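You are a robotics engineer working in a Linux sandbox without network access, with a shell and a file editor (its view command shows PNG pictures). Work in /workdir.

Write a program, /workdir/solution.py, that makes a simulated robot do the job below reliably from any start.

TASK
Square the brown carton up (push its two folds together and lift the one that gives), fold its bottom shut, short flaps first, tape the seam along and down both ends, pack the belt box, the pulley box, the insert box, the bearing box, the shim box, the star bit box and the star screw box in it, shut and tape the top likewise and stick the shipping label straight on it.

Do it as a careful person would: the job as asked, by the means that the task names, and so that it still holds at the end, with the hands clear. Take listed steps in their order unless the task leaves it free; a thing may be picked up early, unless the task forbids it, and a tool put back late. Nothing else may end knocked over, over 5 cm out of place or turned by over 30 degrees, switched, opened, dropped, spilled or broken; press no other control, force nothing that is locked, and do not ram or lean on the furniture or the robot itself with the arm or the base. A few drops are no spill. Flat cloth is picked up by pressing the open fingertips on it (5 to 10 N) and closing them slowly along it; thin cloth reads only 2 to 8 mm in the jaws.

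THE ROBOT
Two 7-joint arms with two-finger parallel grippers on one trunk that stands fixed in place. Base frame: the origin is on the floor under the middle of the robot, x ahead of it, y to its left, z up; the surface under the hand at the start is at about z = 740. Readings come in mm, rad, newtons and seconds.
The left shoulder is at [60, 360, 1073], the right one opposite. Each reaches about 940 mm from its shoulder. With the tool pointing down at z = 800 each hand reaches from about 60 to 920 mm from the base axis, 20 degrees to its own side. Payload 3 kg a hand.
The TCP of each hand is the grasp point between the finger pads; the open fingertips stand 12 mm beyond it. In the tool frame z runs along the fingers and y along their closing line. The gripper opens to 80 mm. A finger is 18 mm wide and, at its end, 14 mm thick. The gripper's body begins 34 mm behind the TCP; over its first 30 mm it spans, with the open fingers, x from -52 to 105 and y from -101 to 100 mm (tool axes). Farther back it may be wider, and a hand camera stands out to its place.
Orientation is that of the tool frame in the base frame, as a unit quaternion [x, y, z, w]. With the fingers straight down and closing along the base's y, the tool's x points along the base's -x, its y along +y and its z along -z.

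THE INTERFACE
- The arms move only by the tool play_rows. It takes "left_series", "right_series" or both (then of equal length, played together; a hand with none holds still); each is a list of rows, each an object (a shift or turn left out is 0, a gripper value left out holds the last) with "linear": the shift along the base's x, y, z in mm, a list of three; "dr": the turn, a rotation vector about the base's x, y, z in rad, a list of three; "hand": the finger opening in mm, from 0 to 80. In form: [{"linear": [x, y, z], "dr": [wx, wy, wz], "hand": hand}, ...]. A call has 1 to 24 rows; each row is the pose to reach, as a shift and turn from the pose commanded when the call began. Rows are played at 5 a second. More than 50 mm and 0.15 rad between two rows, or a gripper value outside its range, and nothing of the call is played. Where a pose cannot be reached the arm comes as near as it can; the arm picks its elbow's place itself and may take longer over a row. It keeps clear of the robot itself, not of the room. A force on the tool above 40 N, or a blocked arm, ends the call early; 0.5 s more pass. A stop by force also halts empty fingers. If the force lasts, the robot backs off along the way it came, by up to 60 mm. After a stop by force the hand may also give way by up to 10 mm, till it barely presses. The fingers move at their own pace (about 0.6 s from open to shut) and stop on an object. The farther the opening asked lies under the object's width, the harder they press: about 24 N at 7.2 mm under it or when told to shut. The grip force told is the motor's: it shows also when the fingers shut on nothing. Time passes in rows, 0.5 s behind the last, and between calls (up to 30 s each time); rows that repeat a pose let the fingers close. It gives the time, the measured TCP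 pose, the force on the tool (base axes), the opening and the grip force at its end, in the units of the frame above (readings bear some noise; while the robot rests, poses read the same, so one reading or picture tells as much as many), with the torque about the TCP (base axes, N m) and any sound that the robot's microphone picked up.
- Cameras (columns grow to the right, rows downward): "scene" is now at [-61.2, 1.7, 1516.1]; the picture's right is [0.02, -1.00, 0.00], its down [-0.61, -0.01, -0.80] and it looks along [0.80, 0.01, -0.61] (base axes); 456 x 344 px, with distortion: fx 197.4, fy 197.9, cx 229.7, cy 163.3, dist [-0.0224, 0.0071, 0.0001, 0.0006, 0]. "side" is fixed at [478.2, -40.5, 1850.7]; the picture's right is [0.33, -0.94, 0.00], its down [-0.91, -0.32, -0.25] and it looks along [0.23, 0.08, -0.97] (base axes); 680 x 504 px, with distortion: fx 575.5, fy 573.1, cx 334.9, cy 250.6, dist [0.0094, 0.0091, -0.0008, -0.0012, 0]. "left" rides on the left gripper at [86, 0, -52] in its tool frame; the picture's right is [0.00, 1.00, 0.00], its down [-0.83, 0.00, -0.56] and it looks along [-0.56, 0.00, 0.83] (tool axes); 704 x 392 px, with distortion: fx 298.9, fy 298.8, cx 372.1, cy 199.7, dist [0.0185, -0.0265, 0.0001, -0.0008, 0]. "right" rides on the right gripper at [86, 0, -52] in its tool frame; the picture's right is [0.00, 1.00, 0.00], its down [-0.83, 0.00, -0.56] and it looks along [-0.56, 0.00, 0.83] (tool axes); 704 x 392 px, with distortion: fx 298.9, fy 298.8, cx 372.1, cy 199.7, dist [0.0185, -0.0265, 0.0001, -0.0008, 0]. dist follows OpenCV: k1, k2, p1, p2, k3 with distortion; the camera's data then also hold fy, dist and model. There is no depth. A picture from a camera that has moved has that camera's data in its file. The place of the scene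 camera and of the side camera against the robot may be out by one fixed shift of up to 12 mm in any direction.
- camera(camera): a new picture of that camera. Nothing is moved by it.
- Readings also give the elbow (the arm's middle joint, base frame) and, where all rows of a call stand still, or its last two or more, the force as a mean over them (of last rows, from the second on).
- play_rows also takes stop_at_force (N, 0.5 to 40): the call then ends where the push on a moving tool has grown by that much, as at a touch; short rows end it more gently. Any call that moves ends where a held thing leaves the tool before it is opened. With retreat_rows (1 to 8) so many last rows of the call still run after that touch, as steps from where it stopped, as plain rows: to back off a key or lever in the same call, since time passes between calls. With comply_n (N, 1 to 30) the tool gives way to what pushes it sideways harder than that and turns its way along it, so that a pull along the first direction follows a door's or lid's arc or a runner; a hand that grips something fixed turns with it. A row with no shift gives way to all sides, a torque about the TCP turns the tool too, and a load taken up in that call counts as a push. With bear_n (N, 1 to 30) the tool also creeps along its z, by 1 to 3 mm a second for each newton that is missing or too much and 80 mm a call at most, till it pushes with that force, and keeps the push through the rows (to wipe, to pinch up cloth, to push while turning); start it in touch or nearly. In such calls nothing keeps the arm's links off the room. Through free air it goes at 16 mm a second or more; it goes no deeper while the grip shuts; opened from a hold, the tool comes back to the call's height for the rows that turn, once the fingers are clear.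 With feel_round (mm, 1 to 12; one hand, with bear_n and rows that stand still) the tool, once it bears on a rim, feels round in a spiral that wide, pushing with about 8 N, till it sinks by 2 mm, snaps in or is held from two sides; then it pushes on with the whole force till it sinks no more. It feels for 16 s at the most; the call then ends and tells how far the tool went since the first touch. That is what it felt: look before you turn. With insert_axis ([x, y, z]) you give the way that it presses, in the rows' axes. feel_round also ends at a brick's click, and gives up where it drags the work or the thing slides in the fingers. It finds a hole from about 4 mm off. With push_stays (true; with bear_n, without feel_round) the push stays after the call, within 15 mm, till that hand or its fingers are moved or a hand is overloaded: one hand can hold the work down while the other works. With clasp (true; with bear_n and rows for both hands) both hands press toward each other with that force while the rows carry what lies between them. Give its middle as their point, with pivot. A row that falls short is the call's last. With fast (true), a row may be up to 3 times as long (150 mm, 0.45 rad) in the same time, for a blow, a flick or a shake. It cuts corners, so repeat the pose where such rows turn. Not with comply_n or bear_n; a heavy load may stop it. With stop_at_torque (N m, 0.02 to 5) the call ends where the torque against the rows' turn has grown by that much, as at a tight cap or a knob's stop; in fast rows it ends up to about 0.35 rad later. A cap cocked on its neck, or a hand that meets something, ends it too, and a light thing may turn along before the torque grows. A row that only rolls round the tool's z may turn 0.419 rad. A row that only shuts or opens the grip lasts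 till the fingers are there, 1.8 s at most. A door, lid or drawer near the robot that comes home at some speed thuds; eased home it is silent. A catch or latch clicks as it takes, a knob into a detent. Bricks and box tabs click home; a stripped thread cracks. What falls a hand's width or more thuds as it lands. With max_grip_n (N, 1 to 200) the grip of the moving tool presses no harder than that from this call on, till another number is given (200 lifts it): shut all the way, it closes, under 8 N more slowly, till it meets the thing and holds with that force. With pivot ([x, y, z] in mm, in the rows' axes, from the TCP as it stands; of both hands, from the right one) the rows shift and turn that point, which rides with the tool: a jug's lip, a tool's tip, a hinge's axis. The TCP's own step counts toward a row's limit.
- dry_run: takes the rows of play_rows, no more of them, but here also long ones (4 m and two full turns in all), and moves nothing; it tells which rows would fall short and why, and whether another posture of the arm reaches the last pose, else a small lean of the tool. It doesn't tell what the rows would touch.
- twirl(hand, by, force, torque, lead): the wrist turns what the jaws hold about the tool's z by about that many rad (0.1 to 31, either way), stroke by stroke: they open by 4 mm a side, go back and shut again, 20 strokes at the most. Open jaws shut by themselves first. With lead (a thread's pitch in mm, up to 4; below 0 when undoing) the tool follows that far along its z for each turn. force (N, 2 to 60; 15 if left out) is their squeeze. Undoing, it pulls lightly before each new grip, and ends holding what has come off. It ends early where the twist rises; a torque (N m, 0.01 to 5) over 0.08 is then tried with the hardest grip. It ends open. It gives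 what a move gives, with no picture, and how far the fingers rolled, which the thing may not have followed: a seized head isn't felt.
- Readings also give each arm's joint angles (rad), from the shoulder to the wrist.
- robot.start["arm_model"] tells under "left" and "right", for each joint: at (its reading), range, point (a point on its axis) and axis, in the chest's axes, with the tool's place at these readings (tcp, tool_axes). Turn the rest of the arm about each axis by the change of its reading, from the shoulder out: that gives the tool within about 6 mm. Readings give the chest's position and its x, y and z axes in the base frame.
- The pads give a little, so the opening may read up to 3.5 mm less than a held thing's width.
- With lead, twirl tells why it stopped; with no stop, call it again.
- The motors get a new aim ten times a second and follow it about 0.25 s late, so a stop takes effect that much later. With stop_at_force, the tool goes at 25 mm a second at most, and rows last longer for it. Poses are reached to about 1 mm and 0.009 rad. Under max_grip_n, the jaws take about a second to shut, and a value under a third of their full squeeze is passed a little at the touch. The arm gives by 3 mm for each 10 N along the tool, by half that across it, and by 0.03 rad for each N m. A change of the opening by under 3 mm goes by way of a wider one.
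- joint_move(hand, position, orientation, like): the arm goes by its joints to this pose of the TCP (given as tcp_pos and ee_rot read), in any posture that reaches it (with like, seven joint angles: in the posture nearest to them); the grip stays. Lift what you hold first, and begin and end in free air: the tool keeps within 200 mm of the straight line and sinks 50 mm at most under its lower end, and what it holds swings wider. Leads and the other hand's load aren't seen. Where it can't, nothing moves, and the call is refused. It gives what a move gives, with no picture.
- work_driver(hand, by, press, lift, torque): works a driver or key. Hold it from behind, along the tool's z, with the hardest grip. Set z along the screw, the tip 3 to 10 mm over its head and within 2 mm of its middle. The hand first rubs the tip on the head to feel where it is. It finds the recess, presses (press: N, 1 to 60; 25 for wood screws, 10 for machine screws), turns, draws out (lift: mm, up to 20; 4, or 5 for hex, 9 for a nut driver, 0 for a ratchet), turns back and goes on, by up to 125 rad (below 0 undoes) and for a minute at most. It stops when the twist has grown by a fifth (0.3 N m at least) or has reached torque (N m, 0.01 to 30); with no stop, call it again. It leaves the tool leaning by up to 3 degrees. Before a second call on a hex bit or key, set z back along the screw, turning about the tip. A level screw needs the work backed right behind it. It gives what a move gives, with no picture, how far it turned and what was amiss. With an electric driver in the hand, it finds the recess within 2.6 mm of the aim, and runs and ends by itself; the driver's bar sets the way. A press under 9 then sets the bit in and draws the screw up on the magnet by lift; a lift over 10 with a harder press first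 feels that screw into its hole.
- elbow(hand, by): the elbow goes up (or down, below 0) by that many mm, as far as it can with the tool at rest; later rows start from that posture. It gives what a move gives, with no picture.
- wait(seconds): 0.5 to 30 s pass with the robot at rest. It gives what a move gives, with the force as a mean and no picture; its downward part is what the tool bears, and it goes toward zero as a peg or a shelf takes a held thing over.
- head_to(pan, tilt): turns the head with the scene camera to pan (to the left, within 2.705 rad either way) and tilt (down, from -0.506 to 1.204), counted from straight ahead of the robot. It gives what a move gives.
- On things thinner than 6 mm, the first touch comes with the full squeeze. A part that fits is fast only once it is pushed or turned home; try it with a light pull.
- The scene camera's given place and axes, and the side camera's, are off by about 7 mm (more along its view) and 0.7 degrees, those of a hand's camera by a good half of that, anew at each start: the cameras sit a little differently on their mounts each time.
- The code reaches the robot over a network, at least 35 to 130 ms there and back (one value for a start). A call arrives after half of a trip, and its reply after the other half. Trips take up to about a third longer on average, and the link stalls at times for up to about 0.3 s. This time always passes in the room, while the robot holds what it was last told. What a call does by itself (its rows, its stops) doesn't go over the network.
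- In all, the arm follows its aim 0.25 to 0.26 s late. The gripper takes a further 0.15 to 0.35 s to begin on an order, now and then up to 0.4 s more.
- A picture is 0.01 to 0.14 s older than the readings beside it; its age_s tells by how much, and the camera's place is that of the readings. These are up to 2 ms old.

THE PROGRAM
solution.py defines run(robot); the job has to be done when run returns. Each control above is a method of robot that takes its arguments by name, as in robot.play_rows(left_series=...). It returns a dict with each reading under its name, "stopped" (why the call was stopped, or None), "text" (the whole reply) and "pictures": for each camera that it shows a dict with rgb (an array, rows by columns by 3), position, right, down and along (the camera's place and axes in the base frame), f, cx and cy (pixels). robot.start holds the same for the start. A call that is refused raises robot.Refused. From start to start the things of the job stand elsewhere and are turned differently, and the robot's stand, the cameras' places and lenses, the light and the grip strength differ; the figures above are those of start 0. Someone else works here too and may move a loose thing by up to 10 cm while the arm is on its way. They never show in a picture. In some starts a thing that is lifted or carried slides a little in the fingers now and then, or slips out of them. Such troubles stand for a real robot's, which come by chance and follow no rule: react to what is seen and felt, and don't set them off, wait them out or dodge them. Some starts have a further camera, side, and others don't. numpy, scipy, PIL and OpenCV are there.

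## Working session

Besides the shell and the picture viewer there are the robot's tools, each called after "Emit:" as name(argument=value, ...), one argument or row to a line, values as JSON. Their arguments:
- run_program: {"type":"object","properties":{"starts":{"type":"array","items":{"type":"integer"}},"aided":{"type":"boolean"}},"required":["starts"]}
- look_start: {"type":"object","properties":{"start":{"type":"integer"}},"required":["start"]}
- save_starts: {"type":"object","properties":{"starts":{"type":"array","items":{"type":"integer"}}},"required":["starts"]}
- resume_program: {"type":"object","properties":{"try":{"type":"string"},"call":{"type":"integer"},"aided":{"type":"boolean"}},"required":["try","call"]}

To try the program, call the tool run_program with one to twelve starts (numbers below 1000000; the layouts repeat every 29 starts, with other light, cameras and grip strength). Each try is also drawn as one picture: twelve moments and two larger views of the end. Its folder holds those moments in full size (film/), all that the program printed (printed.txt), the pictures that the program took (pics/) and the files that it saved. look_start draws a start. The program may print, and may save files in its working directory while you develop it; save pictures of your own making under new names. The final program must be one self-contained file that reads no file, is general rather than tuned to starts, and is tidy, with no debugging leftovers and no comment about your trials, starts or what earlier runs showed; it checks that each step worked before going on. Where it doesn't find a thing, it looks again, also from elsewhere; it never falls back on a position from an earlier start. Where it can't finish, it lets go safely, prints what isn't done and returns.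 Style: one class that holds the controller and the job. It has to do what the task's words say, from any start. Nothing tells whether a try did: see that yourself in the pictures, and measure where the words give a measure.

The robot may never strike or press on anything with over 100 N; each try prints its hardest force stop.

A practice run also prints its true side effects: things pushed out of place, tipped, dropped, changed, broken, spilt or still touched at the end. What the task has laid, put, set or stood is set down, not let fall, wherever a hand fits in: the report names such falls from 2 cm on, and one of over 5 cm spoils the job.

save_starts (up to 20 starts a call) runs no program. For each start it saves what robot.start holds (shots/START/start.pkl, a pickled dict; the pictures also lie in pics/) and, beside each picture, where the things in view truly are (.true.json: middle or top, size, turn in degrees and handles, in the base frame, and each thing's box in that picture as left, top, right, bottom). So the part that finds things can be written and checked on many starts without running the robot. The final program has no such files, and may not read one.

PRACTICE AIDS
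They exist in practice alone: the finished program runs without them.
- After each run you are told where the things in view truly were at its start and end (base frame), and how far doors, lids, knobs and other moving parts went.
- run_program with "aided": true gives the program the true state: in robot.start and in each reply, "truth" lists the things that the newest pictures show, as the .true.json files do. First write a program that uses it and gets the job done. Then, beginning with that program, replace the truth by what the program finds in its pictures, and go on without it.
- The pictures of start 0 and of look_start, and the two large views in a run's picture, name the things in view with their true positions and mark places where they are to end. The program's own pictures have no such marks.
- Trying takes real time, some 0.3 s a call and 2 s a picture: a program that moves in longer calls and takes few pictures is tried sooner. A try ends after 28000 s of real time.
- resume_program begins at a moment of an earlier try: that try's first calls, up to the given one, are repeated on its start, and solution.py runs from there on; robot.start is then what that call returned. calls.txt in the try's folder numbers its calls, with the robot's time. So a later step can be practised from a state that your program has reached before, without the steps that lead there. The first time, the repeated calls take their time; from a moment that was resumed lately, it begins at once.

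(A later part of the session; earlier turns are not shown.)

View /workdir/tmp/m.png

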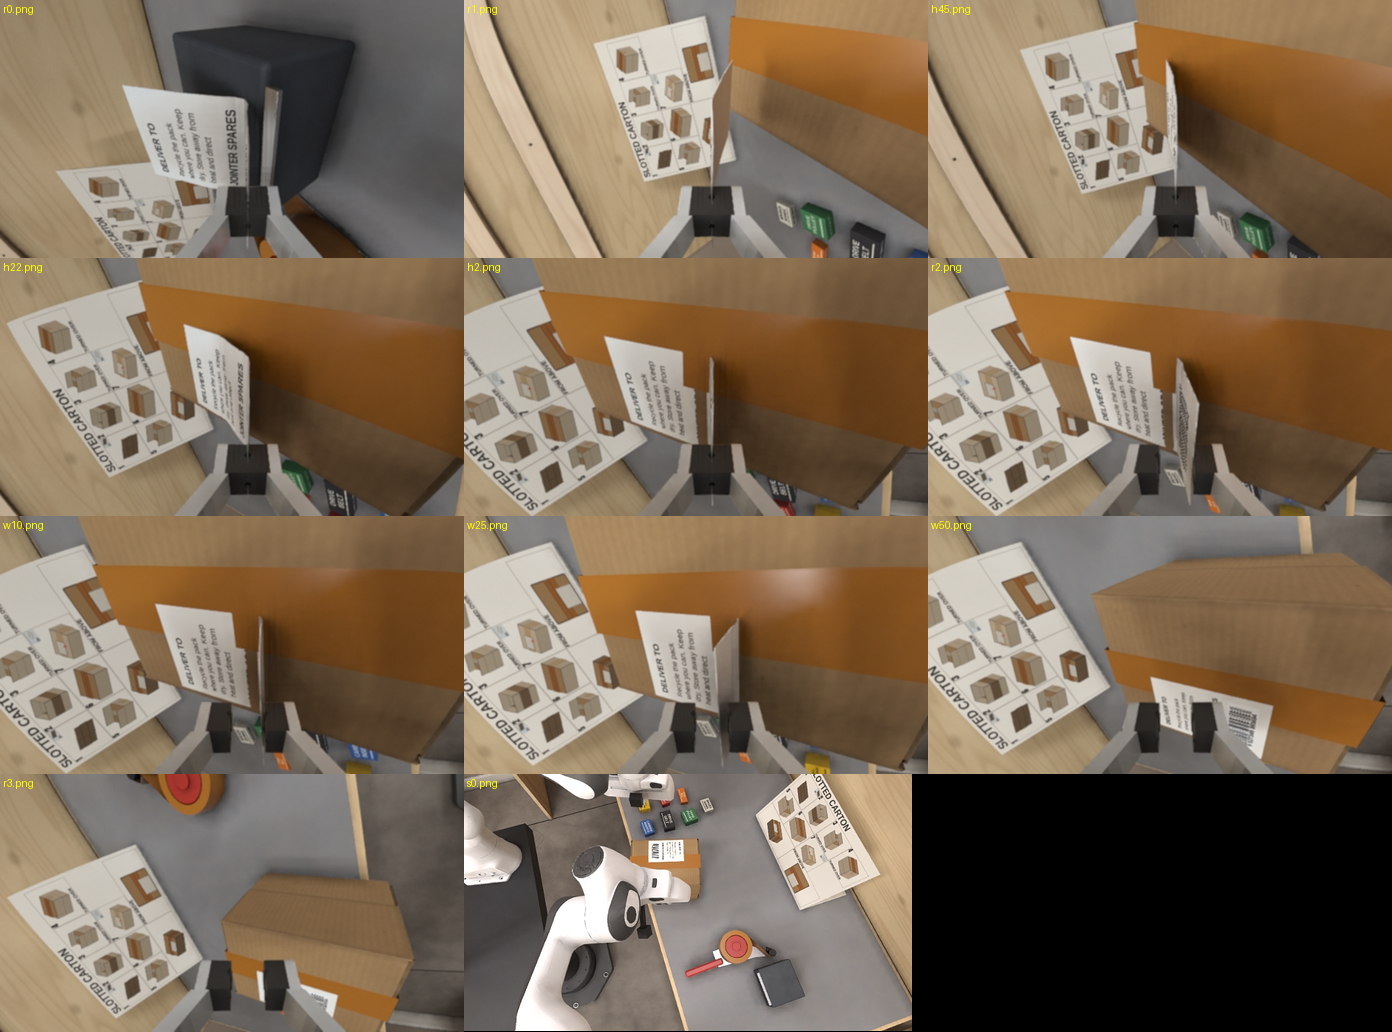

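```bash
cd /workdir; ls; ls dev tmp runs | head -150; cat dev/lib.py; cat dev/job.py; cat dev/mk.sh
```

```text
dev
pics
runs
shots
solution.py
start0
tmp
dev:
e1.py
e10.py
e11.py
e12.py
e13.py
e14.py
e15.py
e16.py
e17.py
e18.py
e19.py
e2.py
e20.py
e21.py
e22.py
e23.py
e24.py
e3.py
e4.py
e5.py
e6.py
e7.py
e8.py
e9.py
job.py
kin.py
lib.py
mk.sh
vis.py

runs:
003_start5
004_start5
005_start5
006_start5
007_start5
008_start5
009_start5
010_start5
011_start5
012_start5
013_start5
014_start5
015_start5
016_start5
017_start5
018_start5
019_start5
020_start5
021_start5
022_start5
023_start5
024_start5
025_start5
026_start5
027_start5
028_start5
029_start5
030_start5
031_start5
032_start5
033_start5
034_start5
035_start5
036_start5
037_start5
038_start5
039_start5
040_start5

tmp:
a.png
b.png
k1.py
k2.py
k3.py
k4.py
k5.py
last.sh
m.png
mont.py
tab.py
import numpy as np, cv2, time, json, pickle
from scipy.spatial.transform import Rotation as Rot, Slerp
np.set_printoptions(precision=1, suppress=True, linewidth=200)
def V(*a): return np.array(a[0] if len(a)==1 else a, float)
def unit(v): v=V(v); return v/np.linalg.norm(v)
def frame(z, y=None, x=None):
    z=unit(z)
    if y is not None:
        y=V(y); y=unit(y-z*(y@z)); x=np.cross(y,z)
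    else:
        x=V(x); x=unit(x-z*(x@z)); y=np.cross(z,x)
    return np.c_[x,y,z]
def rotv(axis,deg): return Rot.from_rotvec(unit(axis)*np.radians(deg)).as_matrix()
DOWN=frame((0,0,-1),(0,1,0))
X,Y,Z=np.eye(3)
class B:
    def __init__(s,robot):
        s.r=robot; s.last=robot.start; s.n=0
        s.cmd={h:s.pose(h) for h in ('left','right')}
    def pose(s,h):
        return V(s.last[h+'_tcp_pos']), Rot.from_quat(s.last[h+'_ee_rot']).as_matrix()
    def F(s,h): return V(s.last[h+'_contact_force'])
    def rep(s,tag=''):
        o=s.last
        print(tag,'t=%.1f'%o['t'],'STOP:%s'%o['stopped'][8:62] if o['stopped'] else '', ' | '.join('%s %s F%s g%.1f'%(h[0],V(o[h+'_tcp_pos']),V(o[h+'_contact_force']),o[h+'_finger_gap']) for h in ('left','right')), o.get('sound',''))
    def path(s,left=None,right=None,step=40,rstep=0.14,**kw):
        """each is a list of waypoints (p,R,hand); lists of equal length"""
        W={h:w for h,w in (('left',left),('right',right)) if w}
        n=len(next(iter(W.values())))
        rows={h:[] for h in W}; cur={h:s.cmd[h] for h in W}
        for i in range(n):
            k=1; tg={}
            for h in W:
                w=list(W[h][i])+[None]*2
                p=cur[h][0] if w[0] is None else V(w[0]); R=cur[h][1] if w[1] is None else w[1]
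                rv=Rot.from_matrix(R@cur[h][1].T).as_rotvec()
                k=max(k,int(np.ceil(np.linalg.norm(p-cur[h][0])/step-1e-6)),int(np.ceil(np.linalg.norm(rv)/rstep-1e-6)))
                tg[h]=(p,R,rv,w[2])
            for h in W:
                p,R,rv,g=tg[h]
                for j in range(1,k+1):
                    rows[h].append((cur[h][0]+(p-cur[h][0])*j/k, Rot.from_rotvec(rv*j/k).as_matrix()@cur[h][1], g))
                cur[h]=(p,R)
        N=len(next(iter(rows.values())))
        for a in range(0,N,24):
            args={}
            for h in W:
                p0,R0=s.cmd[h]; L=[]
                for p,R,g in rows[h][a:a+24]:
                    d={'linear':(p-p0).tolist(),'dr':Rot.from_matrix(R@R0.T).as_rotvec().tolist()}
                    if g is not None: d['hand']=float(g)
                    L.append(d)
                args[h+'_series']=L
            s.last=s.r.play_rows(**args,**kw); s.n+=1
            if s.last['stopped']:
                for h in W: s.cmd[h]=s.pose(h)
                return False
            for h in W:
                s.cmd[h]=rows[h][min(a+24,N)-1][:2]
                if np.linalg.norm(s.pose(h)[0]-s.cmd[h][0])>25: print('  off',h,s.pose(h)[0]-s.cmd[h][0])
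            ex=[l for l in s.last['text'].split('\n') if not l.startswith(('t:','left_','right_','chest','head','left joints','right joints','stops so far'))]
            if ex: print('  TXT',ex)
            for h in W:
                if any(l.startswith(h+' hand out of reach') for l in ex): print(s.q('left'),s.q('right')); raise SystemExit('reach')
        return True
    def go(s,h,p=None,R=None,g=None,**kw): return s.path(**{h:[(p,R,g)]},**kw)
    def jm(s,h,p,R,like=None):
        k={'like':list(like)} if like is not None else {}
        s.last=s.r.joint_move(hand=h,position=list(map(float,p)),orientation=Rot.from_matrix(R).as_quat().tolist(),**k)
        s.cmd[h]=s.pose(h)
    def cam(s,c,name=None):
        o=s.r.camera(camera=c); s.shot=o
        P=o['pictures'][c]
        if name:
            cv2.imwrite(name+'.png',P['rgb'][:,:,::-1]); pickle.dump({k:v for k,v in P.items()},open(name+'.pkl','wb'))
        return P
    def truth(s,o=None):
        return {t['name']:t for t in (o or s.shot).get('truth',[])}
    def lookpose(s,target,dirn,dist,up):
        """tool pose whose camera looks along dirn at the target; up = world direction of picture's up"""
        al=unit(dirn); dn=-V(up); dn=unit(dn-al*(dn@al)); rt=np.cross(dn,al)
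        Ct=np.c_[[0,1,0],[-0.826,0,-0.563],[-0.563,0,0.826]]
        R=np.c_[rt,dn,al]@Ct.T
        u,_,vt=np.linalg.svd(R); R=u@vt
        return V(target)-al*dist-R@V(86,0,-52),R
    def tr(s,*keys,cam='side',name=None):
        s.cam(cam,name); T=s.truth(); out=[]
        for n,t in T.items():
            if any(k in n for k in keys) and 'inside' not in n:
                out.append('%s %s %s'%(n.replace('brown carton','C'),[int(v) for v in t['centre']], t['now'] if 'now' in t else 'yaw%s tilt%s'%(t['yaw'],t['tilt'])))
        print('   T:','; '.join(sorted(out))); return T
    def q(s,h): return np.round(s.last[h+'_joint angles'],2).tolist()
    def tq(s,tag,t=0.5,q=False):
        s.wait(t); o=s.last
        print(tag,'t%.0f'%o['t'],*['%s dp%s F%s g%.1f'%(h[0],s.pose(h)[0]-s.cmd[h][0],V(o[h+'_mean force']),o[h+'_finger_gap']) for h in ('left','right')],o.get('sound',''),*([s.q('left'),s.q('right')] if q else []))
    def both(s,L,R,**k): return s.path(left=[L],right=[R],**k)
    def grip(s,g,n=3): return s.path(left=[(None,None,g)]*n,right=[(None,None,g)]*n)
    def hold(s,h,g,n=3): return s.path(**{h:[(None,None,g)]*n})
    def wait(s,t=1): s.last=s.r.wait(seconds=t)
def gunpose(roller,th,t=X,n=Z):
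    """t = trailing direction on the surface, n = its normal"""
    t=V(t); n=V(n)
    a=t*np.cos(np.radians(th))-n*np.sin(np.radians(th)); b=t*np.sin(np.radians(th))+n*np.cos(np.radians(th)); c=np.cross(a,b)
    return V(roller)-188*a+33*b, np.c_[-a,b,-c]
def pinch(c,Rc,phi,fl=0,sl=-1,sr=1,r1=125,r2=35,toe=15,back=0):
    eu,eh,ew=Rc.T; a=np.radians(phi); t=np.radians(toe); f=np.radians(fl)
    d=eu*np.cos(a)+ew*np.sin(a); n=-eu*np.sin(a)+ew*np.cos(a)
    eL=eh*np.cos(f)-n*np.sin(f); eR=eh*np.cos(f)+n*np.sin(f)
    zL=eL*np.cos(t)+d*np.sin(t); zR=eR*np.cos(t)-d*np.sin(t)
    L=(c-110*eu+d*(r1-80)+1.8*n-47*eh-62*eL-back*zL, frame(zL,x=-d*sl))
    R=(c+110*eu+d*(r2-80)-1.8*n-47*eh-62*eR-back*zR, frame(zR,x=d*sr))
    return L,R
def flap_push(hinge,u,al,be,r,xdir,half=14,off=0):
    """closed fingers on the outer face of a flap folded by al; u inward; be = dip of the tool"""
    a,b_=np.radians(al),np.radians(be)
    e=u*np.sin(a)+Z*np.cos(a); m=-u*np.cos(a)+Z*np.sin(a)
    f=u*np.cos(b_)-Z*np.sin(b_); p=u*np.sin(b_)+Z*np.cos(b_)
    T=V(hinge)+r*e+3.6*m+half*p*np.clip((al-be)/10,-1,1)
    return T-12*f+off*V(xdir), frame(f,x=xdir)
def fpush(hinge,u,al,r,be,xdir,th=3.6,half=9):
    """finger on the face of a flap turned by al toward u; tool dips by be toward u"""
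    a,b_=np.radians(al),np.radians(be)
    e=u*np.sin(a)+Z*np.cos(a); m=-u*np.cos(a)+Z*np.sin(a)
    f=u*np.cos(b_)-Z*np.sin(b_); p=u*np.sin(b_)+Z*np.cos(b_)
    T=V(hinge)+r*e+th*m+half*p*np.clip((al-be)/20,-1,1)
    return T-12*f, frame(f,x=xdir)
def ydown(yaw): return rotv(Z,yaw)@DOWN
def cpose(b,name=None):
    T=b.tr('wall','flap',name=name); k=T['brown carton inside']; w=T.get('brown carton left wall') or T.get('brown carton right wall')
    t=rotv(Z,k['yaw'])@X
    if t[0]-t[1]<0: t=-t
    print('   c',k['top'],k['yaw'])
    return V(k['top'][0],k['top'][1],0),t,np.cross(Z,t)
def flaps(b,tag,name=None):
    b.cam('side',name); T=b.truth(); k=T.get('brown carton inside',{})
    print(tag,' '.join('%s%s:%s'%(n.split()[2][0],n.split()[3][0],t['now']) for n,t in sorted(T.items()) if 'now' in t),k.get('top'),k.get('yaw'),'| L',b.F('left'),b.pose('left')[0]-b.cmd['left'][0],'R',b.F('right'),b.pose('right')[0]-b.cmd['right'][0],b.last.get('sound',''))
def sind(a): return np.sin(np.radians(a))
def cosd(a): return np.cos(np.radians(a))
class J(B):
    TZ=740
    def setc(b,c,yaw):
        b.c=V(c[0],c[1],0); b.yaw=yaw; b.t=rotv(Z,yaw)@X; b.s=np.cross(Z,b.t)
    def locate(b,name=None):
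        b.cam('side',name); T=b.truth(); k=T.get('brown carton inside')
        if k is None: b.cam('scene'); k=b.truth().get('brown carton inside')
        if k is None: print('   not seen'); return
        b.setc(k['top'],(k['yaw']+100)%180-100); print('   c',k['top'],k['yaw'])
    def at(b,u,s,z): return b.c+u*b.t+s*b.s+z*Z
    def home(b):
        b.both(((560,300,1100),ydown(-60)),((600,-280,1100),ydown(60)))
    def flare(b,top):
        c,t,s=b.c,b.t,b.s
        def P(al,r=62): return fpush(c+80*s+top*Z,s,al,r,90,s,th=0),fpush(c-80*s+top*Z,-s,al,r,90,-s,th=0)
        L,R=P(-8)
        b.both((L[0]+Z*80+s*40,L[1],0),(R[0]+Z*80-s*40,R[1],0)); b.both((L[0]+Z*40,L[1]),(R[0]+Z*40,R[1]))
        b.both(L,R,stop_at_force=4)
        W=[P(al) for al in (0,15,30,45,30,10,0)]
        b.path(left=[w[0] for w in W],right=[w[1] for w in W],step=8)
        L,R=P(0); b.both((L[0]+Z*60,L[1]),(R[0]+Z*60,R[1])); flaps(b,'flared')
    def shorts(b,top):
        c,t,s=b.c,b.t,b.s
        def P(al,r=58):
            be=np.interp(al,(-15,100),(94,70))
            return fpush(c-110*t+(top-3.5)*Z,t,al,r,be,-t),fpush(c+110*t+(top-3.5)*Z,-t,al,r,be,t)
        L,R=P(-15)
        b.both((b.at(-110,120,top+140),ydown(b.yaw-45)),(b.at(90,-120,top+140),ydown(b.yaw+135)))
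        b.both((L[0]+Z*60,L[1]),(R[0]+Z*60,R[1])); b.both(L,R); b.tq('pre',q=True)
        W=[P(al) for al in (0,15,30,45,60,75,90,100)]
        b.path(left=[w[0] for w in W],right=[w[1] for w in W],step=8); flaps(b,'short'); b.wait(10)
        W=[P(al) for al in (80,60,40,30)]
        b.path(left=[w[0] for w in W],right=[w[1] for w in W],step=15)
        L,R=P(30); b.both((L[0]+Z*70,L[1]),(R[0]+Z*70,R[1])); flaps(b,'rel')
    def longs(b,top):
        c,t,s=b.c,b.t,b.s; p=c-50*s
        b.both((b.at(0,260,top+150),ydown(b.yaw-90)),(p+(top+130)*Z,ydown(b.yaw+90),80))
        b.go('right',p+(top+70)*Z); b.go('right',p+(top+6)*Z,step=8); flaps(b,'pressed')
        def lng(sg,al,r=42,be=58): return fpush(c+sg*80*s+top*Z,-sg*s,al,r,be,sg*s)
        L=lng(1,-35,62,82); b.go('left',L[0]+Z*60,L[1]); b.go('left',*L)
        A=((-20,60,80),(0,58,75),(20,54,70),(40,50,64),(60,46,60),(75,43,58),(88,42,58))
        b.path(left=[lng(1,*a) for a in A],step=8); flaps(b,'long1')
        b.go('left',*lng(1,75,42))
        b.go('right',p+(top+120)*Z)
        R=lng(-1,-35,62,80); b.go('right',R[0]+Z*70,R[1],0); b.go('right',*R)
        b.path(right=[lng(-1,*a) for a in A[:-1]],step=8)
        b.both(lng(1,95,40),lng(-1,95,40),step=8); flaps(b,'both'); b.wait(10)
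        for al in (70,45,25): b.both(lng(1,al,42,65),lng(-1,al,42,65))
        b.both(*[(b.cmd[h][0]+V(-20,sg*60,100),None) for h,sg in (('left',1),('right',-1))]); flaps(b,'rel')
    def get_gun(b):
        G=ydown(2)@rotv(Y,10)
        b.go('right',(695,-260.5,1000),G,70); b.go('right',(695,-260.5,768),G); b.hold('right',0); b.go('right',(695,-260.5,1020),G)
    def put_gun(b):
        G=ydown(2)@rotv(Y,10)
        b.go('right',(660,-280,1060),ydown(b.yaw)); b.go('right',(695,-260.5,900),G); b.go('right',(695,-260.5,785)); b.go('right',(695,-260.5,765),stop_at_force=4,step=4)
        b.hold('right',60); b.go('right',(695,-260.5,1000))
    def gq(b,tag):
        t,s=b.t,b.s
        b.wait(0.6); o=b.last; F=V(o['right_mean force'])+4.1*Z; FL=V(o['left_mean force']); d=b.pose('right')[0]-b.cmd['right'][0]
        print(tag,'dp',V(d@t,d@s,d[2]),'F',V(F@t,F@s,F[2]),'Ts %.2f'%(V(o['right_torque'])@s),'FL',V(FL@t,FL@s,FL[2]),b.q('right')[3:])
    def gp(b,u,z,th):
        p,R=gunpose(b.at(u,0,b.top+z),th,b.t); return p,R@rotv(Y,10)
    def tape1(b,top):
        c,t,s=b.c,b.t,b.s; b.top=top; gp=b.gp
        f=t*sind(30)-Z*cosd(30); RL=frame(f,x=-t)
        tip=lambda z,u=-20:b.at(u,0,top+z+4.5)-12*f
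        b.go('left',tip(100),RL,80); b.go('left',tip(45)); b.go('left',tip(-5),step=8); flaps(b,'held')
        b.go('right',(690,-280,top+150),ydown(b.yaw-40))
        b.go('right',*gp(165,40,85)); b.go('right',*gp(140,-45,105)); b.gq('pre')
        b.go('right',*gp(120,-45,105),step=4); b.gq('wall')
        b.path(right=[gp(*a) for a in ((120,-20,105),(120,0,105),(120,8,103),(118,15,100),(112,19,100),(105,18,97),(98,12,95),(85,10,90),(55,10,90))],step=5); b.gq('top')
        b.go('left',tip(25)); b.go('left',tip(50,-60)+100*s)
        f2=-s*sind(35)-Z*cosd(35); R2=frame(f2,x=s)
        b.go('left',b.at(10,120,top+50),R2,0); b.go('left',b.at(10,56,top+20)-12*f2); b.go('left',b.at(10,56,top+5-5)-12*f2,step=5); b.gq('L')
    def tape2(b):
        gp=b.gp
        b.path(right=[gp(*a) for a in ((-20,10,85),(-100,11,70))],step=10); b.gq('end')
        for a in ((-112,12,55),(-120,8,42),(-124,0,32),(-122,-10,30),(-121,-25,30),(-121,-45,30)): b.go('right',*gp(*a),step=4,rstep=0.06); b.gq(str(a))
    def cut(b):
        gp=b.gp
        for th in (38,44,50,56,62,68): b.go('right',*gp(-121,-45,th),step=8,rstep=0.06); b.gq('th%d'%th)
        b.go('right',*gp(-135,-45,62),step=4); b.gq('away')
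        b.go('right',*gp(-170,-45,62),step=8); b.gq('away')
    def clasp_pose(b,C,Rc,tau,gap):
        t,s,up=Rc.T; o=[]
        for sg in (1,-1):
            n=sg*s; f=-n*cosd(tau)-up*sind(tau); p=-n*sind(tau)+up*cosd(tau); e=9*np.sign(tau)
            o.append((C+n*(83.6+gap)+e*up-e*p-12*f,frame(f,x=-p)))
        return o
    def cq(b,tag):
        b.wait(0.5); o=b.last; n=unit(b.pose('left')[0]-b.pose('right')[0]); FL,FR=V(o['left_mean force']),V(o['right_mean force'])
        print(tag,'squeeze %.1f %.1f'%(FL@n,-FR@n),FL,FR,'dp',*[b.pose(h)[0]-b.cmd[h][0] for h in ('left','right')],b.q('left')[4:],b.q('right')[4:])
        return (FL@n-FR@n)/2
    def turn(b):
        R0=rotv(Z,b.yaw); C=b.at(0,0,925-75)
        L,R=b.clasp_pose(C,R0,35,30)
        b.both((L[0]+Z*130,L[1],80),(R[0]+Z*130,R[1],80)); b.both(L,R); b.cq('pre')
        gap=2
        while gap>-12:
            b.both(*b.clasp_pose(C,R0,35,gap),step=8)
            if b.cq('gap%d'%gap)>8: break
            gap-=2
        def to(C,R,tau,**k): return b.both(*b.clasp_pose(V(C),R,tau,gap),step=25,**k)
        to(C+Z*30,R0,35); b.cq('lift'); to((650,-10,930),rotv(Z,-12),18); b.cq('a'); to((610,0,950),np.eye(3),0); b.cq('b'); b.cam('scene','c0')
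        for a in (45,90,135,180): to((610,0,950),rotv(Y,a),0); b.cq(a)
        b.cam('scene','c1')
        F=rotv(Y,180)
        to((650,-10,900),rotv(Z,-10)@F,-12); b.cq('c'); to((660,-10,835),rotv(Z,-17)@F,-20); b.cq('d'); b.tr('carton')
        to((660,-10,805),rotv(Z,-17)@F,-20,stop_at_force=3); b.cq('down')
        b.both(*[(b.cmd[h][0]+rotv(Z,-17)@Y*sg*25,None) for h,sg in (('left',1),('right',-1))],step=8)
        b.both(*[(b.cmd[h][0]+V(-40,sg*60,200),None) for h,sg in (('left',1),('right',-1))]); flaps(b,'turned','s1')
    def flare2(b,top,amax,wait=0):
        c,t,s=b.c,b.t,b.s
        def P(al,r=62): return fpush(c+80*s+top*Z,s,al,r,90,s,th=0),fpush(c-80*s+top*Z,-s,al,r,90,-s,th=0)
        L,R=P(-8)
        b.both((L[0]+Z*80+s*40,L[1],0),(R[0]+Z*80-s*40,R[1],0)); b.both((L[0]+Z*40,L[1]),(R[0]+Z*40,R[1]))
        b.both(L,R,stop_at_force=4)
        W=[P(al) for al in np.arange(0,amax+1,15)]
        b.path(left=[w[0] for w in W],right=[w[1] for w in W],step=8); flaps(b,'out')
        if wait: b.wait(wait)
        W=[P(al) for al in (amax-20,amax-40,amax-55)]
        b.path(left=[w[0] for w in W],right=[w[1] for w in W],step=15)
        L,R=W[-1]; b.both((L[0]+Z*80,L[1]),(R[0]+Z*80,R[1])); flaps(b,'flared')
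    def pick(b,k,H,depth=10):
        yaw=(k['yaw']+180)%180-180; p=V(k['centre']); p[2]=740+H-depth+12; R=ydown(yaw)
        b.go('left',p*V(1,1,0)+1000*Z,R,72); b.go('left',p+Z*40); b.go('left',p); b.hold('left',0); b.tq('grip'); b.go('left',p*V(1,1,0)+1000*Z); b.tq('up')
#!/bin/bash
cd /workdir; cat dev/lib.py dev/job.py "$@" > solution.py
```

```bash
cd /workdir; for f in e3 e9 e10 e19 e20 e21 e23 e24; do echo "#### $f"; cat dev/$f.py; done; echo; cat dev/vis.py dev/kin.py tmp/mont.py tmp/last.sh; tail -20 runs/036_start5/calls.txt | cut -c1-150
```

```text
#### e3
def run(robot):
    b=B(robot)
    RL=rotv(Z,-90)@DOWN; RR=rotv(Z,90)@DOWN
    b.path(left=[((725,200,850),RL,0),((725,200,775),RL,0)],right=[((725,-100,850),RR,0),((725,-100,775),RR,0)]); b.rep()
    for h in ('left','right'):
        b.go(h,b.cmd[h][0]-Z*25,stop_at_force=5,step=3); b.rep(h)
    for h in ('left','right'):
        b.go(h,b.cmd[h][0]-Z*2); b.rep(h)
    d=V(-120,-45,0)
    b.path(left=[(b.cmd['left'][0]+d,)],right=[(b.cmd['right'][0]+d,)],step=15); b.rep('dragged')
    b.path(left=[(b.cmd['left'][0]+Z*40,)],right=[(b.cmd['right'][0]+Z*40,)])
    b.path(left=[((605,220,800),),((605,220,755),)],right=[((605,-210,800),),((605,-210,755),)],step=20); b.rep()
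    T=b.tr('carton',name='a')
    b.cam('left','l0'); b.cam('right','r0')
    b.go('left',(605,203,755),step=4); b.rep()
    b.go('right',(605,-180,755),stop_at_force=5,step=3); b.rep()
    p=b.cmd['right'][0]
    c=p+Y*160
    for a in (3,6,10,15,20,30,40,50):
        ar=np.radians(a)
        b.go('right',c+V(0,-160*np.cos(ar)+1.5,160*np.sin(ar)),step=5); b.rep(a)
        if a in (6,20,50): b.tr('wall',name='s%d'%a); b.cam('left','l%d'%a); b.cam('right','r%d'%a)
#### e9
def run(robot):
    b=B(robot); R0=np.c_[-Y,X,Z]; phi=16.6
    c=V(606,85-80*np.cos(np.radians(phi)),743.6+80*np.sin(np.radians(phi)))
    L,R=pinch(c,R0,phi,back=50)
    b.both(((450,300,980),None,18),((450,-300,980),None,18))
    b.jm('left',L[0]+V(-10,60,80),L[1],like=[1.16,0.79,-0.19,2.53,-2.37,1.67,-1.08]); b.tq('jl',q=True)
    b.jm('right',R[0]+V(-10,-60,80),R[1],like=[0.96,0.75,-0.05,2.5,-2.48,1.56,1.38]); b.tq('jr',q=True)
    b.both(L,R); b.tq('pre',q=True)
    b.both(*pinch(c,R0,phi),stop_at_force=4); b.tq('in',q=True)
    b.grip(0); b.tq('grip')
    def to(c,ph,fl,**k): return b.both(*pinch(V(c),R0,ph,fl),step=25,rstep=0.1,**k)
    for ph,z,fl in ((25,790,0),(40,820,5),(60,845,10),(90,850,10),(110,850,5),(137,850,0)): to((606,20,z),ph,fl)
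    b.tq('135',q=True); b.tr('left wall')
    to((636,20,850),110,5); to((666,20,840),88,5); to((666,20,815),88,5,stop_at_force=3); b.tq('down',q=True); b.tr('carton')
    b.grip(24)
    b.both(*[(b.cmd[h][0]-b.cmd[h][1][:,2]*45,None) for h in ('left','right')],step=15)
    b.both(*[(b.cmd[h][0]+V(-60,s*100,100),None) for h,s in (('left',1),('right',-1))]); b.tq('away',q=True)
    b.tr('carton',name='s0'); b.cam('scene','c0')
#### e10
def run(robot):
    b=B(robot); R0=np.c_[-Y,X,Z]
    def to(c,R,ph,fl,**k): return b.both(*pinch(V(c),R,ph,fl),step=25,rstep=0.07,**k)
    b.wait(20)
    to((606,20,850),R0,110,5); to((606,20,860),R0,90,2)
    for a in (15,30,45,60,75,90): to((606+a*0.6,20,860+a*0.5),rotv(Y,a)@R0,90,2); print(a,b.q('left'),b.q('right'))
    R1=rotv(Y,90)@R0
    to((660,20,880),R1,90,2)
    to((660,20,860),R1,90,2,stop_at_force=3); b.tq('down'); b.tr('carton')
    b.grip(30)
    b.both(*[(b.cmd[h][0]+V(0,0,60),None) for h in ('left','right')],step=15)
    b.both(*[(b.cmd[h][0]+V(0,s*100,30),None) for h,s in (('left',1),('right',-1))])
    b.tr('carton',name='s0'); b.cam('scene','sc')
#### e19
def run(robot):
    b=J(robot); R0=np.c_[-Y,X,Z]; R1=rotv(Y,90)@R0
    def to(c,R,ph,fl,**k): return b.both(*pinch(V(c),R,ph,fl),step=25,rstep=0.07,**k)
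    R2=rotv(Z,66)@R1
    to((645,10,900),rotv(Z,30)@R1,90,2); to((653,-21,890),R2,90,2); print(b.q('left'),b.q('right'))
    to((653,-21,880),R2,90,2); to((653,-21,860),R2,90,2,stop_at_force=3)
    b.grip(30)
    b.both(*[(b.cmd[h][0]+V(-10,0,60),None) for h in ('left','right')],step=15)
    b.both(((600,250,1080),ydown(-114),0),((600,-250,1080),ydown(66),0))
    b.locate('s0'); b.flare(921.5); b.locate(); b.shorts(921.5); b.locate(); b.longs(921.5); b.locate('s1')
    b.get_gun(); b.tape1(925); flaps(b,'t1','s2'); b.tape2(); flaps(b,'t2','s3'); b.cam('scene','c3'); b.cut(); flaps(b,'cut','s4'); b.cam('scene','c4')
#### e20
def run(robot):
    b=J(robot); b.setc((665,-23),-23); b.top=925
    b.go('left',b.cmd['left'][0]+V(0,60,100))
    b.go('right',*b.gp(-170,70,80)); b.put_gun(); b.tr('gun',name='s0')
    b.both(((620,250,1050),ydown(-113)),((620,-250,1050),ydown(67))); b.locate()
    b.turn()
    b.both(((560,250,1080),ydown(-60)),((560,-250,1080),ydown(0)))
    b.go('left',*b.lookpose(V(560,20,790),(1,-0.3,-0.7),300,Z)); b.cam('left','l0'); b.cam('scene','c2')
#### e21
def run(robot):
    b=J(robot); b.both(((560,250,1080),ydown(-107)),((560,-250,1080),ydown(73))); b.locate()
    b.flare2(844,90,8); b.both(((560,300,1080),None),((560,-300,1080),None)); b.locate('s0')
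    T=b.truth(); print([(n,k['size']) for n,k in T.items() if 'box' in n])
    for name,H,s0,z in (('pulley box',30,-20,806),('star screw box',22,40,885),('bearing box',28,-20,870)):
        b.pick(T[name],H)
        b.go('left',b.at(0,s0,1000),ydown(b.yaw-90)); b.go('left',b.at(0,s0,z+60)); b.go('left',b.at(0,s0,z),stop_at_force=3); b.tq('in'); b.tr(name)
        b.hold('left',66); b.go('left',b.at(0,s0,1000)); b.go('left',(560,300,1080)); b.tr(name)
    b.cam('side','s1')
#### e23
def run(robot):
    b=J(robot); f=V(cosd(35),0,-sind(35)); R=frame(f,x=-Y); P=V(795,-380,822)
    b.go('right',(680,-380,1000),ydown(90),30); b.go('right',(720,-380,900),R); b.go('right',P-40*X); b.tq('pre',q=True); b.cam('right','r0')
    b.go('right',P,stop_at_force=2); b.tq('in'); b.cam('right','r1'); b.hold('right',0); b.tq('grip'); b.cam('right','r2'); b.tr('label')
    for d in (5,15,30,60,100):
        b.go('right',P+d*V(-0.7,0,0.7),step=8); b.tq(d); b.tr('label',cam='right',name='q%d'%d)
    b.cam('side','s0'); b.cam('scene','c0')
#### e24
def run(robot):
    b=J(robot); b.setc((668,-22),-22); top=925; t,s=b.t,b.s
    f=V(cosd(38),0,-sind(38)); R=frame(f,x=-Y); P=V(826,-380,816)-33*f
    b.go('right',(680,-380,1000),ydown(90),54); b.go('right',(720,-380,900),R); b.go('right',P-40*X); b.tq('pre',q=True)
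    b.go('right',P,stop_at_force=2); b.tq('in'); b.hold('right',0); b.tq('grip'); b.cam('right','r0'); b.tr('label')
    for d in (10,30,100):
        b.go('right',P+d*V(-0.5,0,0.85),step=8); b.tq(d); b.tr('label',cam='right')
    def lp(dip,hz,u=None):
        f=t*cosd(dip)-Z*sind(dip)
        u=57-np.sqrt(76**2-min(hz,70)**2)
        return b.at(u,40,top+hz)-33*f,frame(f,x=-s)
    b.go('right',(660,-250,1050)); b.go('right',lp(35,54)[0]+Z*50,lp(35,54)[1]); b.tq('over',q=True); b.cam('right','r1')
    for dip,hz in ((35,54),(38,45),(45,35),(52,22),(60,10),(65,2)):
        b.go('right',*lp(dip,hz),step=6); b.tq(hz); b.tr('shipping',cam='right',name='h%d'%hz)
    b.hold('right',16); b.tq('open'); b.cam('right','r2')
    p,R=b.cmd['right']
    for d in (10,25,50): b.go('right',p-d*R[:,2]-0.3*d*t,step=5); b.tq(d); b.tr('shipping',cam='right',name='w%d'%d)
    b.go('right',p+V(-60,-100,100)); b.tr('shipping',name='s0'); b.cam('right','r3')

import numpy as np, cv2, pickle, json
def load(f):
    if f.endswith('.pkl'): return pickle.load(open(f,'rb'))
    d=json.load(open(f[:-4]+'.json')); d['rgb']=cv2.imread(f)[:,:,::-1].copy(); return d
def proj(P,pts):
    q=np.asarray(pts,float)-np.asarray(P['position'])
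    z=q@np.asarray(P['along']); x=q@np.asarray(P['right'])/z; y=q@np.asarray(P['down'])/z
    k1,k2,p1,p2,k3=P['dist']; r=x*x+y*y; d=1+k1*r+k2*r*r+k3*r**3
    u=x*d+2*p1*x*y+p2*(r+2*x*x); v=y*d+p1*(r+2*y*y)+2*p2*x*y
    o=np.stack([P['f']*u+P['cx'],P['fy']*v+P['cy']],-1); o[(z<1)|(r>2.6)]=-1000
    return o
def ray(P,uv):
    K=np.array([[P['f'],0,P['cx']],[0,P['fy'],P['cy']],[0,0,1]])
    n=cv2.undistortPoints(np.array(uv,float).reshape(-1,1,2),K,np.array(P['dist'],float)).reshape(-1,2)
    d=n[:,:1]*np.asarray(P['right'])+n[:,1:]*np.asarray(P['down'])+np.asarray(P['along'])
    return d/np.linalg.norm(d,axis=1,keepdims=True)
def hit(P,uv,o,n=(0,0,1)):
    if np.isscalar(o): o=(0,0,o)
    d=ray(P,uv); n=np.asarray(n,float); c=np.asarray(P['position'])
    return c+d*(((np.asarray(o)-c)@n)/(d@n))[:,None]
def tri(obs):
    A=np.zeros((3,3)); b=np.zeros(3)
    for P,uv in obs:
        d=ray(P,uv)[0]; M=np.eye(3)-np.outer(d,d); A+=M; b+=M@np.asarray(P['position'])
    return np.linalg.solve(A,b)
def ortho(P,o,eu,ev,ur,vr,s=3,grid=20):
    us=np.arange(ur[0],ur[1],1/s); vs=np.arange(vr[1],vr[0],-1/s)
    pts=np.asarray(o,float)+us[None,:,None]*np.asarray(eu,float)+vs[:,None,None]*np.asarray(ev,float)
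    m=proj(P,pts).astype(np.float32)
    im=cv2.remap(P['rgb'][:,:,::-1].copy(),m[...,0],m[...,1],cv2.INTER_CUBIC)
    if grid:
        ov=im.copy()
        for u in range(int(np.ceil(ur[0]/grid))*grid,int(ur[1]),grid):
            x=int((u-ur[0])*s); cv2.line(ov,(x,0),(x,im.shape[0]),(255,255,0),1); cv2.putText(im,str(u),(x+2,12),0,0.4,(0,255,255),1)
        for v in range(int(np.ceil(vr[0]/grid))*grid,int(vr[1]),grid):
            y=int((vr[1]-v)*s); cv2.line(ov,(0,y),(im.shape[1],y),(255,255,0),1); cv2.putText(im,str(v),(2,y-2),0,0.4,(0,255,255),1)
        im=cv2.addWeighted(im,0.75,ov,0.25,0)
    return im
import numpy as np, pickle
from scipy.spatial.transform import Rotation as Rot
from scipy.optimize import least_squares
_S=pickle.load(open('/workdir/shots/0/start.pkl','rb'))
M=_S['arm_model']; CH=np.array([0,0,1073.])
def rod(a,t):
    K=np.array([[0,-a[2],a[1]],[a[2],0,-a[0]],[-a[1],a[0],0]]); return np.eye(3)+np.sin(t)*K+(1-np.cos(t))*K@K
def fk(h,q,full=False):
    m=M[h]; R=np.eye(3); t=np.zeros(3); P=[];A=[]
    for i in range(7):
        a=np.array(m['axis'][i]); a=a/np.linalg.norm(a); p=np.array(m['point'][i])
        P.append(R@p+t+CH); A.append(R@a)
        Ri=rod(a,q[i]-m['at'][i]); t=R@(p-Ri@p)+t; R=R@Ri
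    p=R@np.array(m['tcp'])+t+CH; Rt=R@np.array(m['tool_axes']).T
    return (p,Rt,np.array(P),np.array(A)) if full else (p,Rt)
def ik(h,p,R,q0,it=60,qn=None):
    lim=np.array(M[h]['range']); q=np.array(q0,float); mid=lim.mean(1); half=(lim[:,1]-lim[:,0])/2
    for k in range(it):
        pp,RR,P,A=fk(h,q,True)
        e=np.r_[(p-pp)/300,Rot.from_matrix(R@RR.T).as_rotvec()]
        J=np.r_[np.cross(A,pp-P).T/300,A.T]
        Ji=J.T@np.linalg.inv(J@J.T+1e-3*np.eye(6))
        dq=Ji@e
        if k<it-15:
            g=-((q-mid)/half)**5*0.3 if qn is None else (np.array(qn)-q)*0.2
            dq+=(np.eye(7)-Ji@J)@g
        n=np.abs(dq).max()
        if n>0.3: dq*=0.3/n
        q=np.clip(q+dq,lim[:,0],lim[:,1])
    pp,RR=fk(h,q)
    err=np.linalg.norm(p-pp)+200*np.linalg.norm(Rot.from_matrix(R@RR.T).as_rotvec())
    return q,err,np.minimum(q-lim[:,0],lim[:,1]-q).min()
def sols(h,p,R,n=12,seed=0):
    lim=np.array(M[h]['range']); rs=np.random.RandomState(seed); out=[]
    for i in range(n):
        q0=np.array(M['left']['at']) if i==0 else lim[:,0]+(lim[:,1]-lim[:,0])*rs.uniform(0.15,0.85,7)
        q,e,m=ik(h,np.array(p,float),R,q0,80)
        if e<1: out.append((m,q,fk(h,q,True)[2][3]))
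    return sorted(out,key=lambda a:-a[0])
def manifold(h,p,R,n=40,seed=0):
    lim=np.array(M[h]['range']); rs=np.random.RandomState(seed); out=[]
    for i in range(n):
        q0=lim[:,0]+(lim[:,1]-lim[:,0])*rs.uniform(0.1,0.9,7); q0[0]=rs.uniform(-1.2,1.5); q0[1]=rs.uniform(0,1.5); q0[2]=rs.uniform(-1.5,1.5)
        q,e,m=ik(h,np.array(p,float),R,q0,30,qn=None if False else q0)
        if e<1 and m>0.1 and q[1]>-0.3 and abs(q[2])<2.0 and all(np.abs(q-o[1]).max()>0.25 for o in out): out.append((m,q,fk(h,q,True)[2][3]))
    return sorted(out,key=lambda a:a[2][1])
def track(h,poses,q,k=5,null=True):
    out=[]
    for A,B_ in zip(poses,poses[1:]):
        rv=Rot.from_matrix(B_[1]@A[1].T).as_rotvec()
        for f in np.linspace(1/k,1,k): q,er,m=ik(h,A[0]+(B_[0]-A[0])*f,Rot.from_rotvec(rv*f).as_matrix()@A[1],q,18 if null else 8)
        out.append((er,m,q))
    return out
LIM=np.array(M['left']['range'])
def _geo():
    p,R,P,A=fk('right',np.zeros(7),True); return p,R,P,A
def aik(h,p,R,q7):
    """all solutions with this q7"""
    p0,R0,P,A=fk(h,np.zeros(7),True); S=P[0]; W0=P[4]
    # wrist centre in the tool frame for q7
    R7=rod(A[6],q7); pt=R7@(p0-P[6])+P[6]; Rt=R7@R0
    G=R@Rt.T; W=p+G@(W0-pt); a6=G@A[5]
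    d=np.linalg.norm(W-S)
    e1=S-P[3]; e2=W0-P[3]; a4=A[3]; e1=e1-a4*(e1@a4); e2=e2-a4*(e2@a4)
    cs=(e1@e1+e2@e2-d*d)/(2*np.linalg.norm(e1)*np.linalg.norm(e2))
    if abs(cs)>1: return []
    base=np.arctan2(np.cross(e2,e1)@a4,e2@e1); out=[]
    for sg in (1,-1):
        q4=(base+sg*np.arccos(cs)+np.pi)%(2*np.pi)-np.pi
        if not LIM[3,0]<=q4<=LIM[3,1]: continue
        R4=rod(a4,q4); v=R4.T@(S-P[3])+P[3]-W0   # shoulder seen from the forearm
        u=G.T@(S-W)                              # shoulder seen from link 6
        # rod(A5,q5)@rod(A6,q6)@u = v
        a5,a6_=A[4],A[5]; n=np.cross(a5,a6_)
        al,be=v@a5,u@a6_; g2=d*d-al*al-be*be
        if g2<0: continue
        for s2 in (1,-1):
            w=al*a5+be*a6_+s2*np.sqrt(g2)*n
            ang=lambda ax,x,y:np.arctan2(np.cross(x,y)@ax,x@y-(x@ax)*(y@ax))
            q6=ang(a6_,u,w); q5=ang(a5,w,v)
            if q6<LIM[5,0]: q6+=2*np.pi
            R3=G@(R4@rod(a5,q5)@rod(a6_,q6)).T
            z=R3@Z_
            for s3 in (1,-1):
                q2=s3*np.arccos(np.clip(z[2],-1,1)); q1=np.arctan2(s3*z[1],s3*z[0])
                Rr=(rod(A[0],q1)@rod(A[1],q2)).T@R3; q3=np.arctan2(Rr[1,0],Rr[0,0])
                q=np.array([q1,q2,q3,q4,q5,q6,q7]); m=np.minimum(q-LIM[:,0],LIM[:,1]-q).min()
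                out.append((m,q,S+R3@(P[3]-S)))
    return out
Z_=np.array([0,0,1.])
def scan(h,p,R,step=0.15,mm=0.0):
    o=[]
    for q7 in np.arange(LIM[6,0]+0.02,LIM[6,1],step): o+=[s for s in aik(h,np.array(p,float),R,q7) if s[0]>mm and abs(s[1][2])<2.2 and s[1][1]>-0.6]
    return o
import sys
from PIL import Image, ImageDraw
# usage: mont.py out cols scale files...
out,cols,sc=sys.argv[1],int(sys.argv[2]),float(sys.argv[3])
ims=[]
for f in sys.argv[4:]:
    crop=None
    if '@' in f: f,c=f.split('@'); crop=tuple(map(int,c.split(',')))
    m=Image.open(f).convert('RGB')
    if crop: m=m.crop(crop)
    m=m.resize((int(m.width*sc),int(m.height*sc)),Image.LANCZOS)
    ImageDraw.Draw(m).text((3,3),f.split('/')[-1],fill=(255,255,0)); ims.append(m)
w=max(m.width for m in ims); h=max(m.height for m in ims)
W=Image.new('RGB',(w*cols,h*((len(ims)+cols-1)//cols)))
for i,m in enumerate(ims): W.paste(m,((i%cols)*w,(i//cols)*h))
W.save(out)
#!/bin/bash
ls -d /workdir/runs/* | tail -1
265 433.6 s play_rows
266 435.8 s play_rows
267 435.8 s camera
268 437.4 s play_rows
269 439.1 s play_rows
270 440.0 s play_rows
271 442.2 s play_rows
272 443.3 s wait
273 445.1 s play_rows
274 446.1 s wait
275 449.1 s play_rows
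276 450.0 s play_rows
277 453.0 s play_rows
278 454.1 s wait
279 454.1 s camera
280 455.7 s play_rows
281 457.0 s play_rows
282 459.4 s play_rows
283 459.4 s camera
284 459.5 s camera
```

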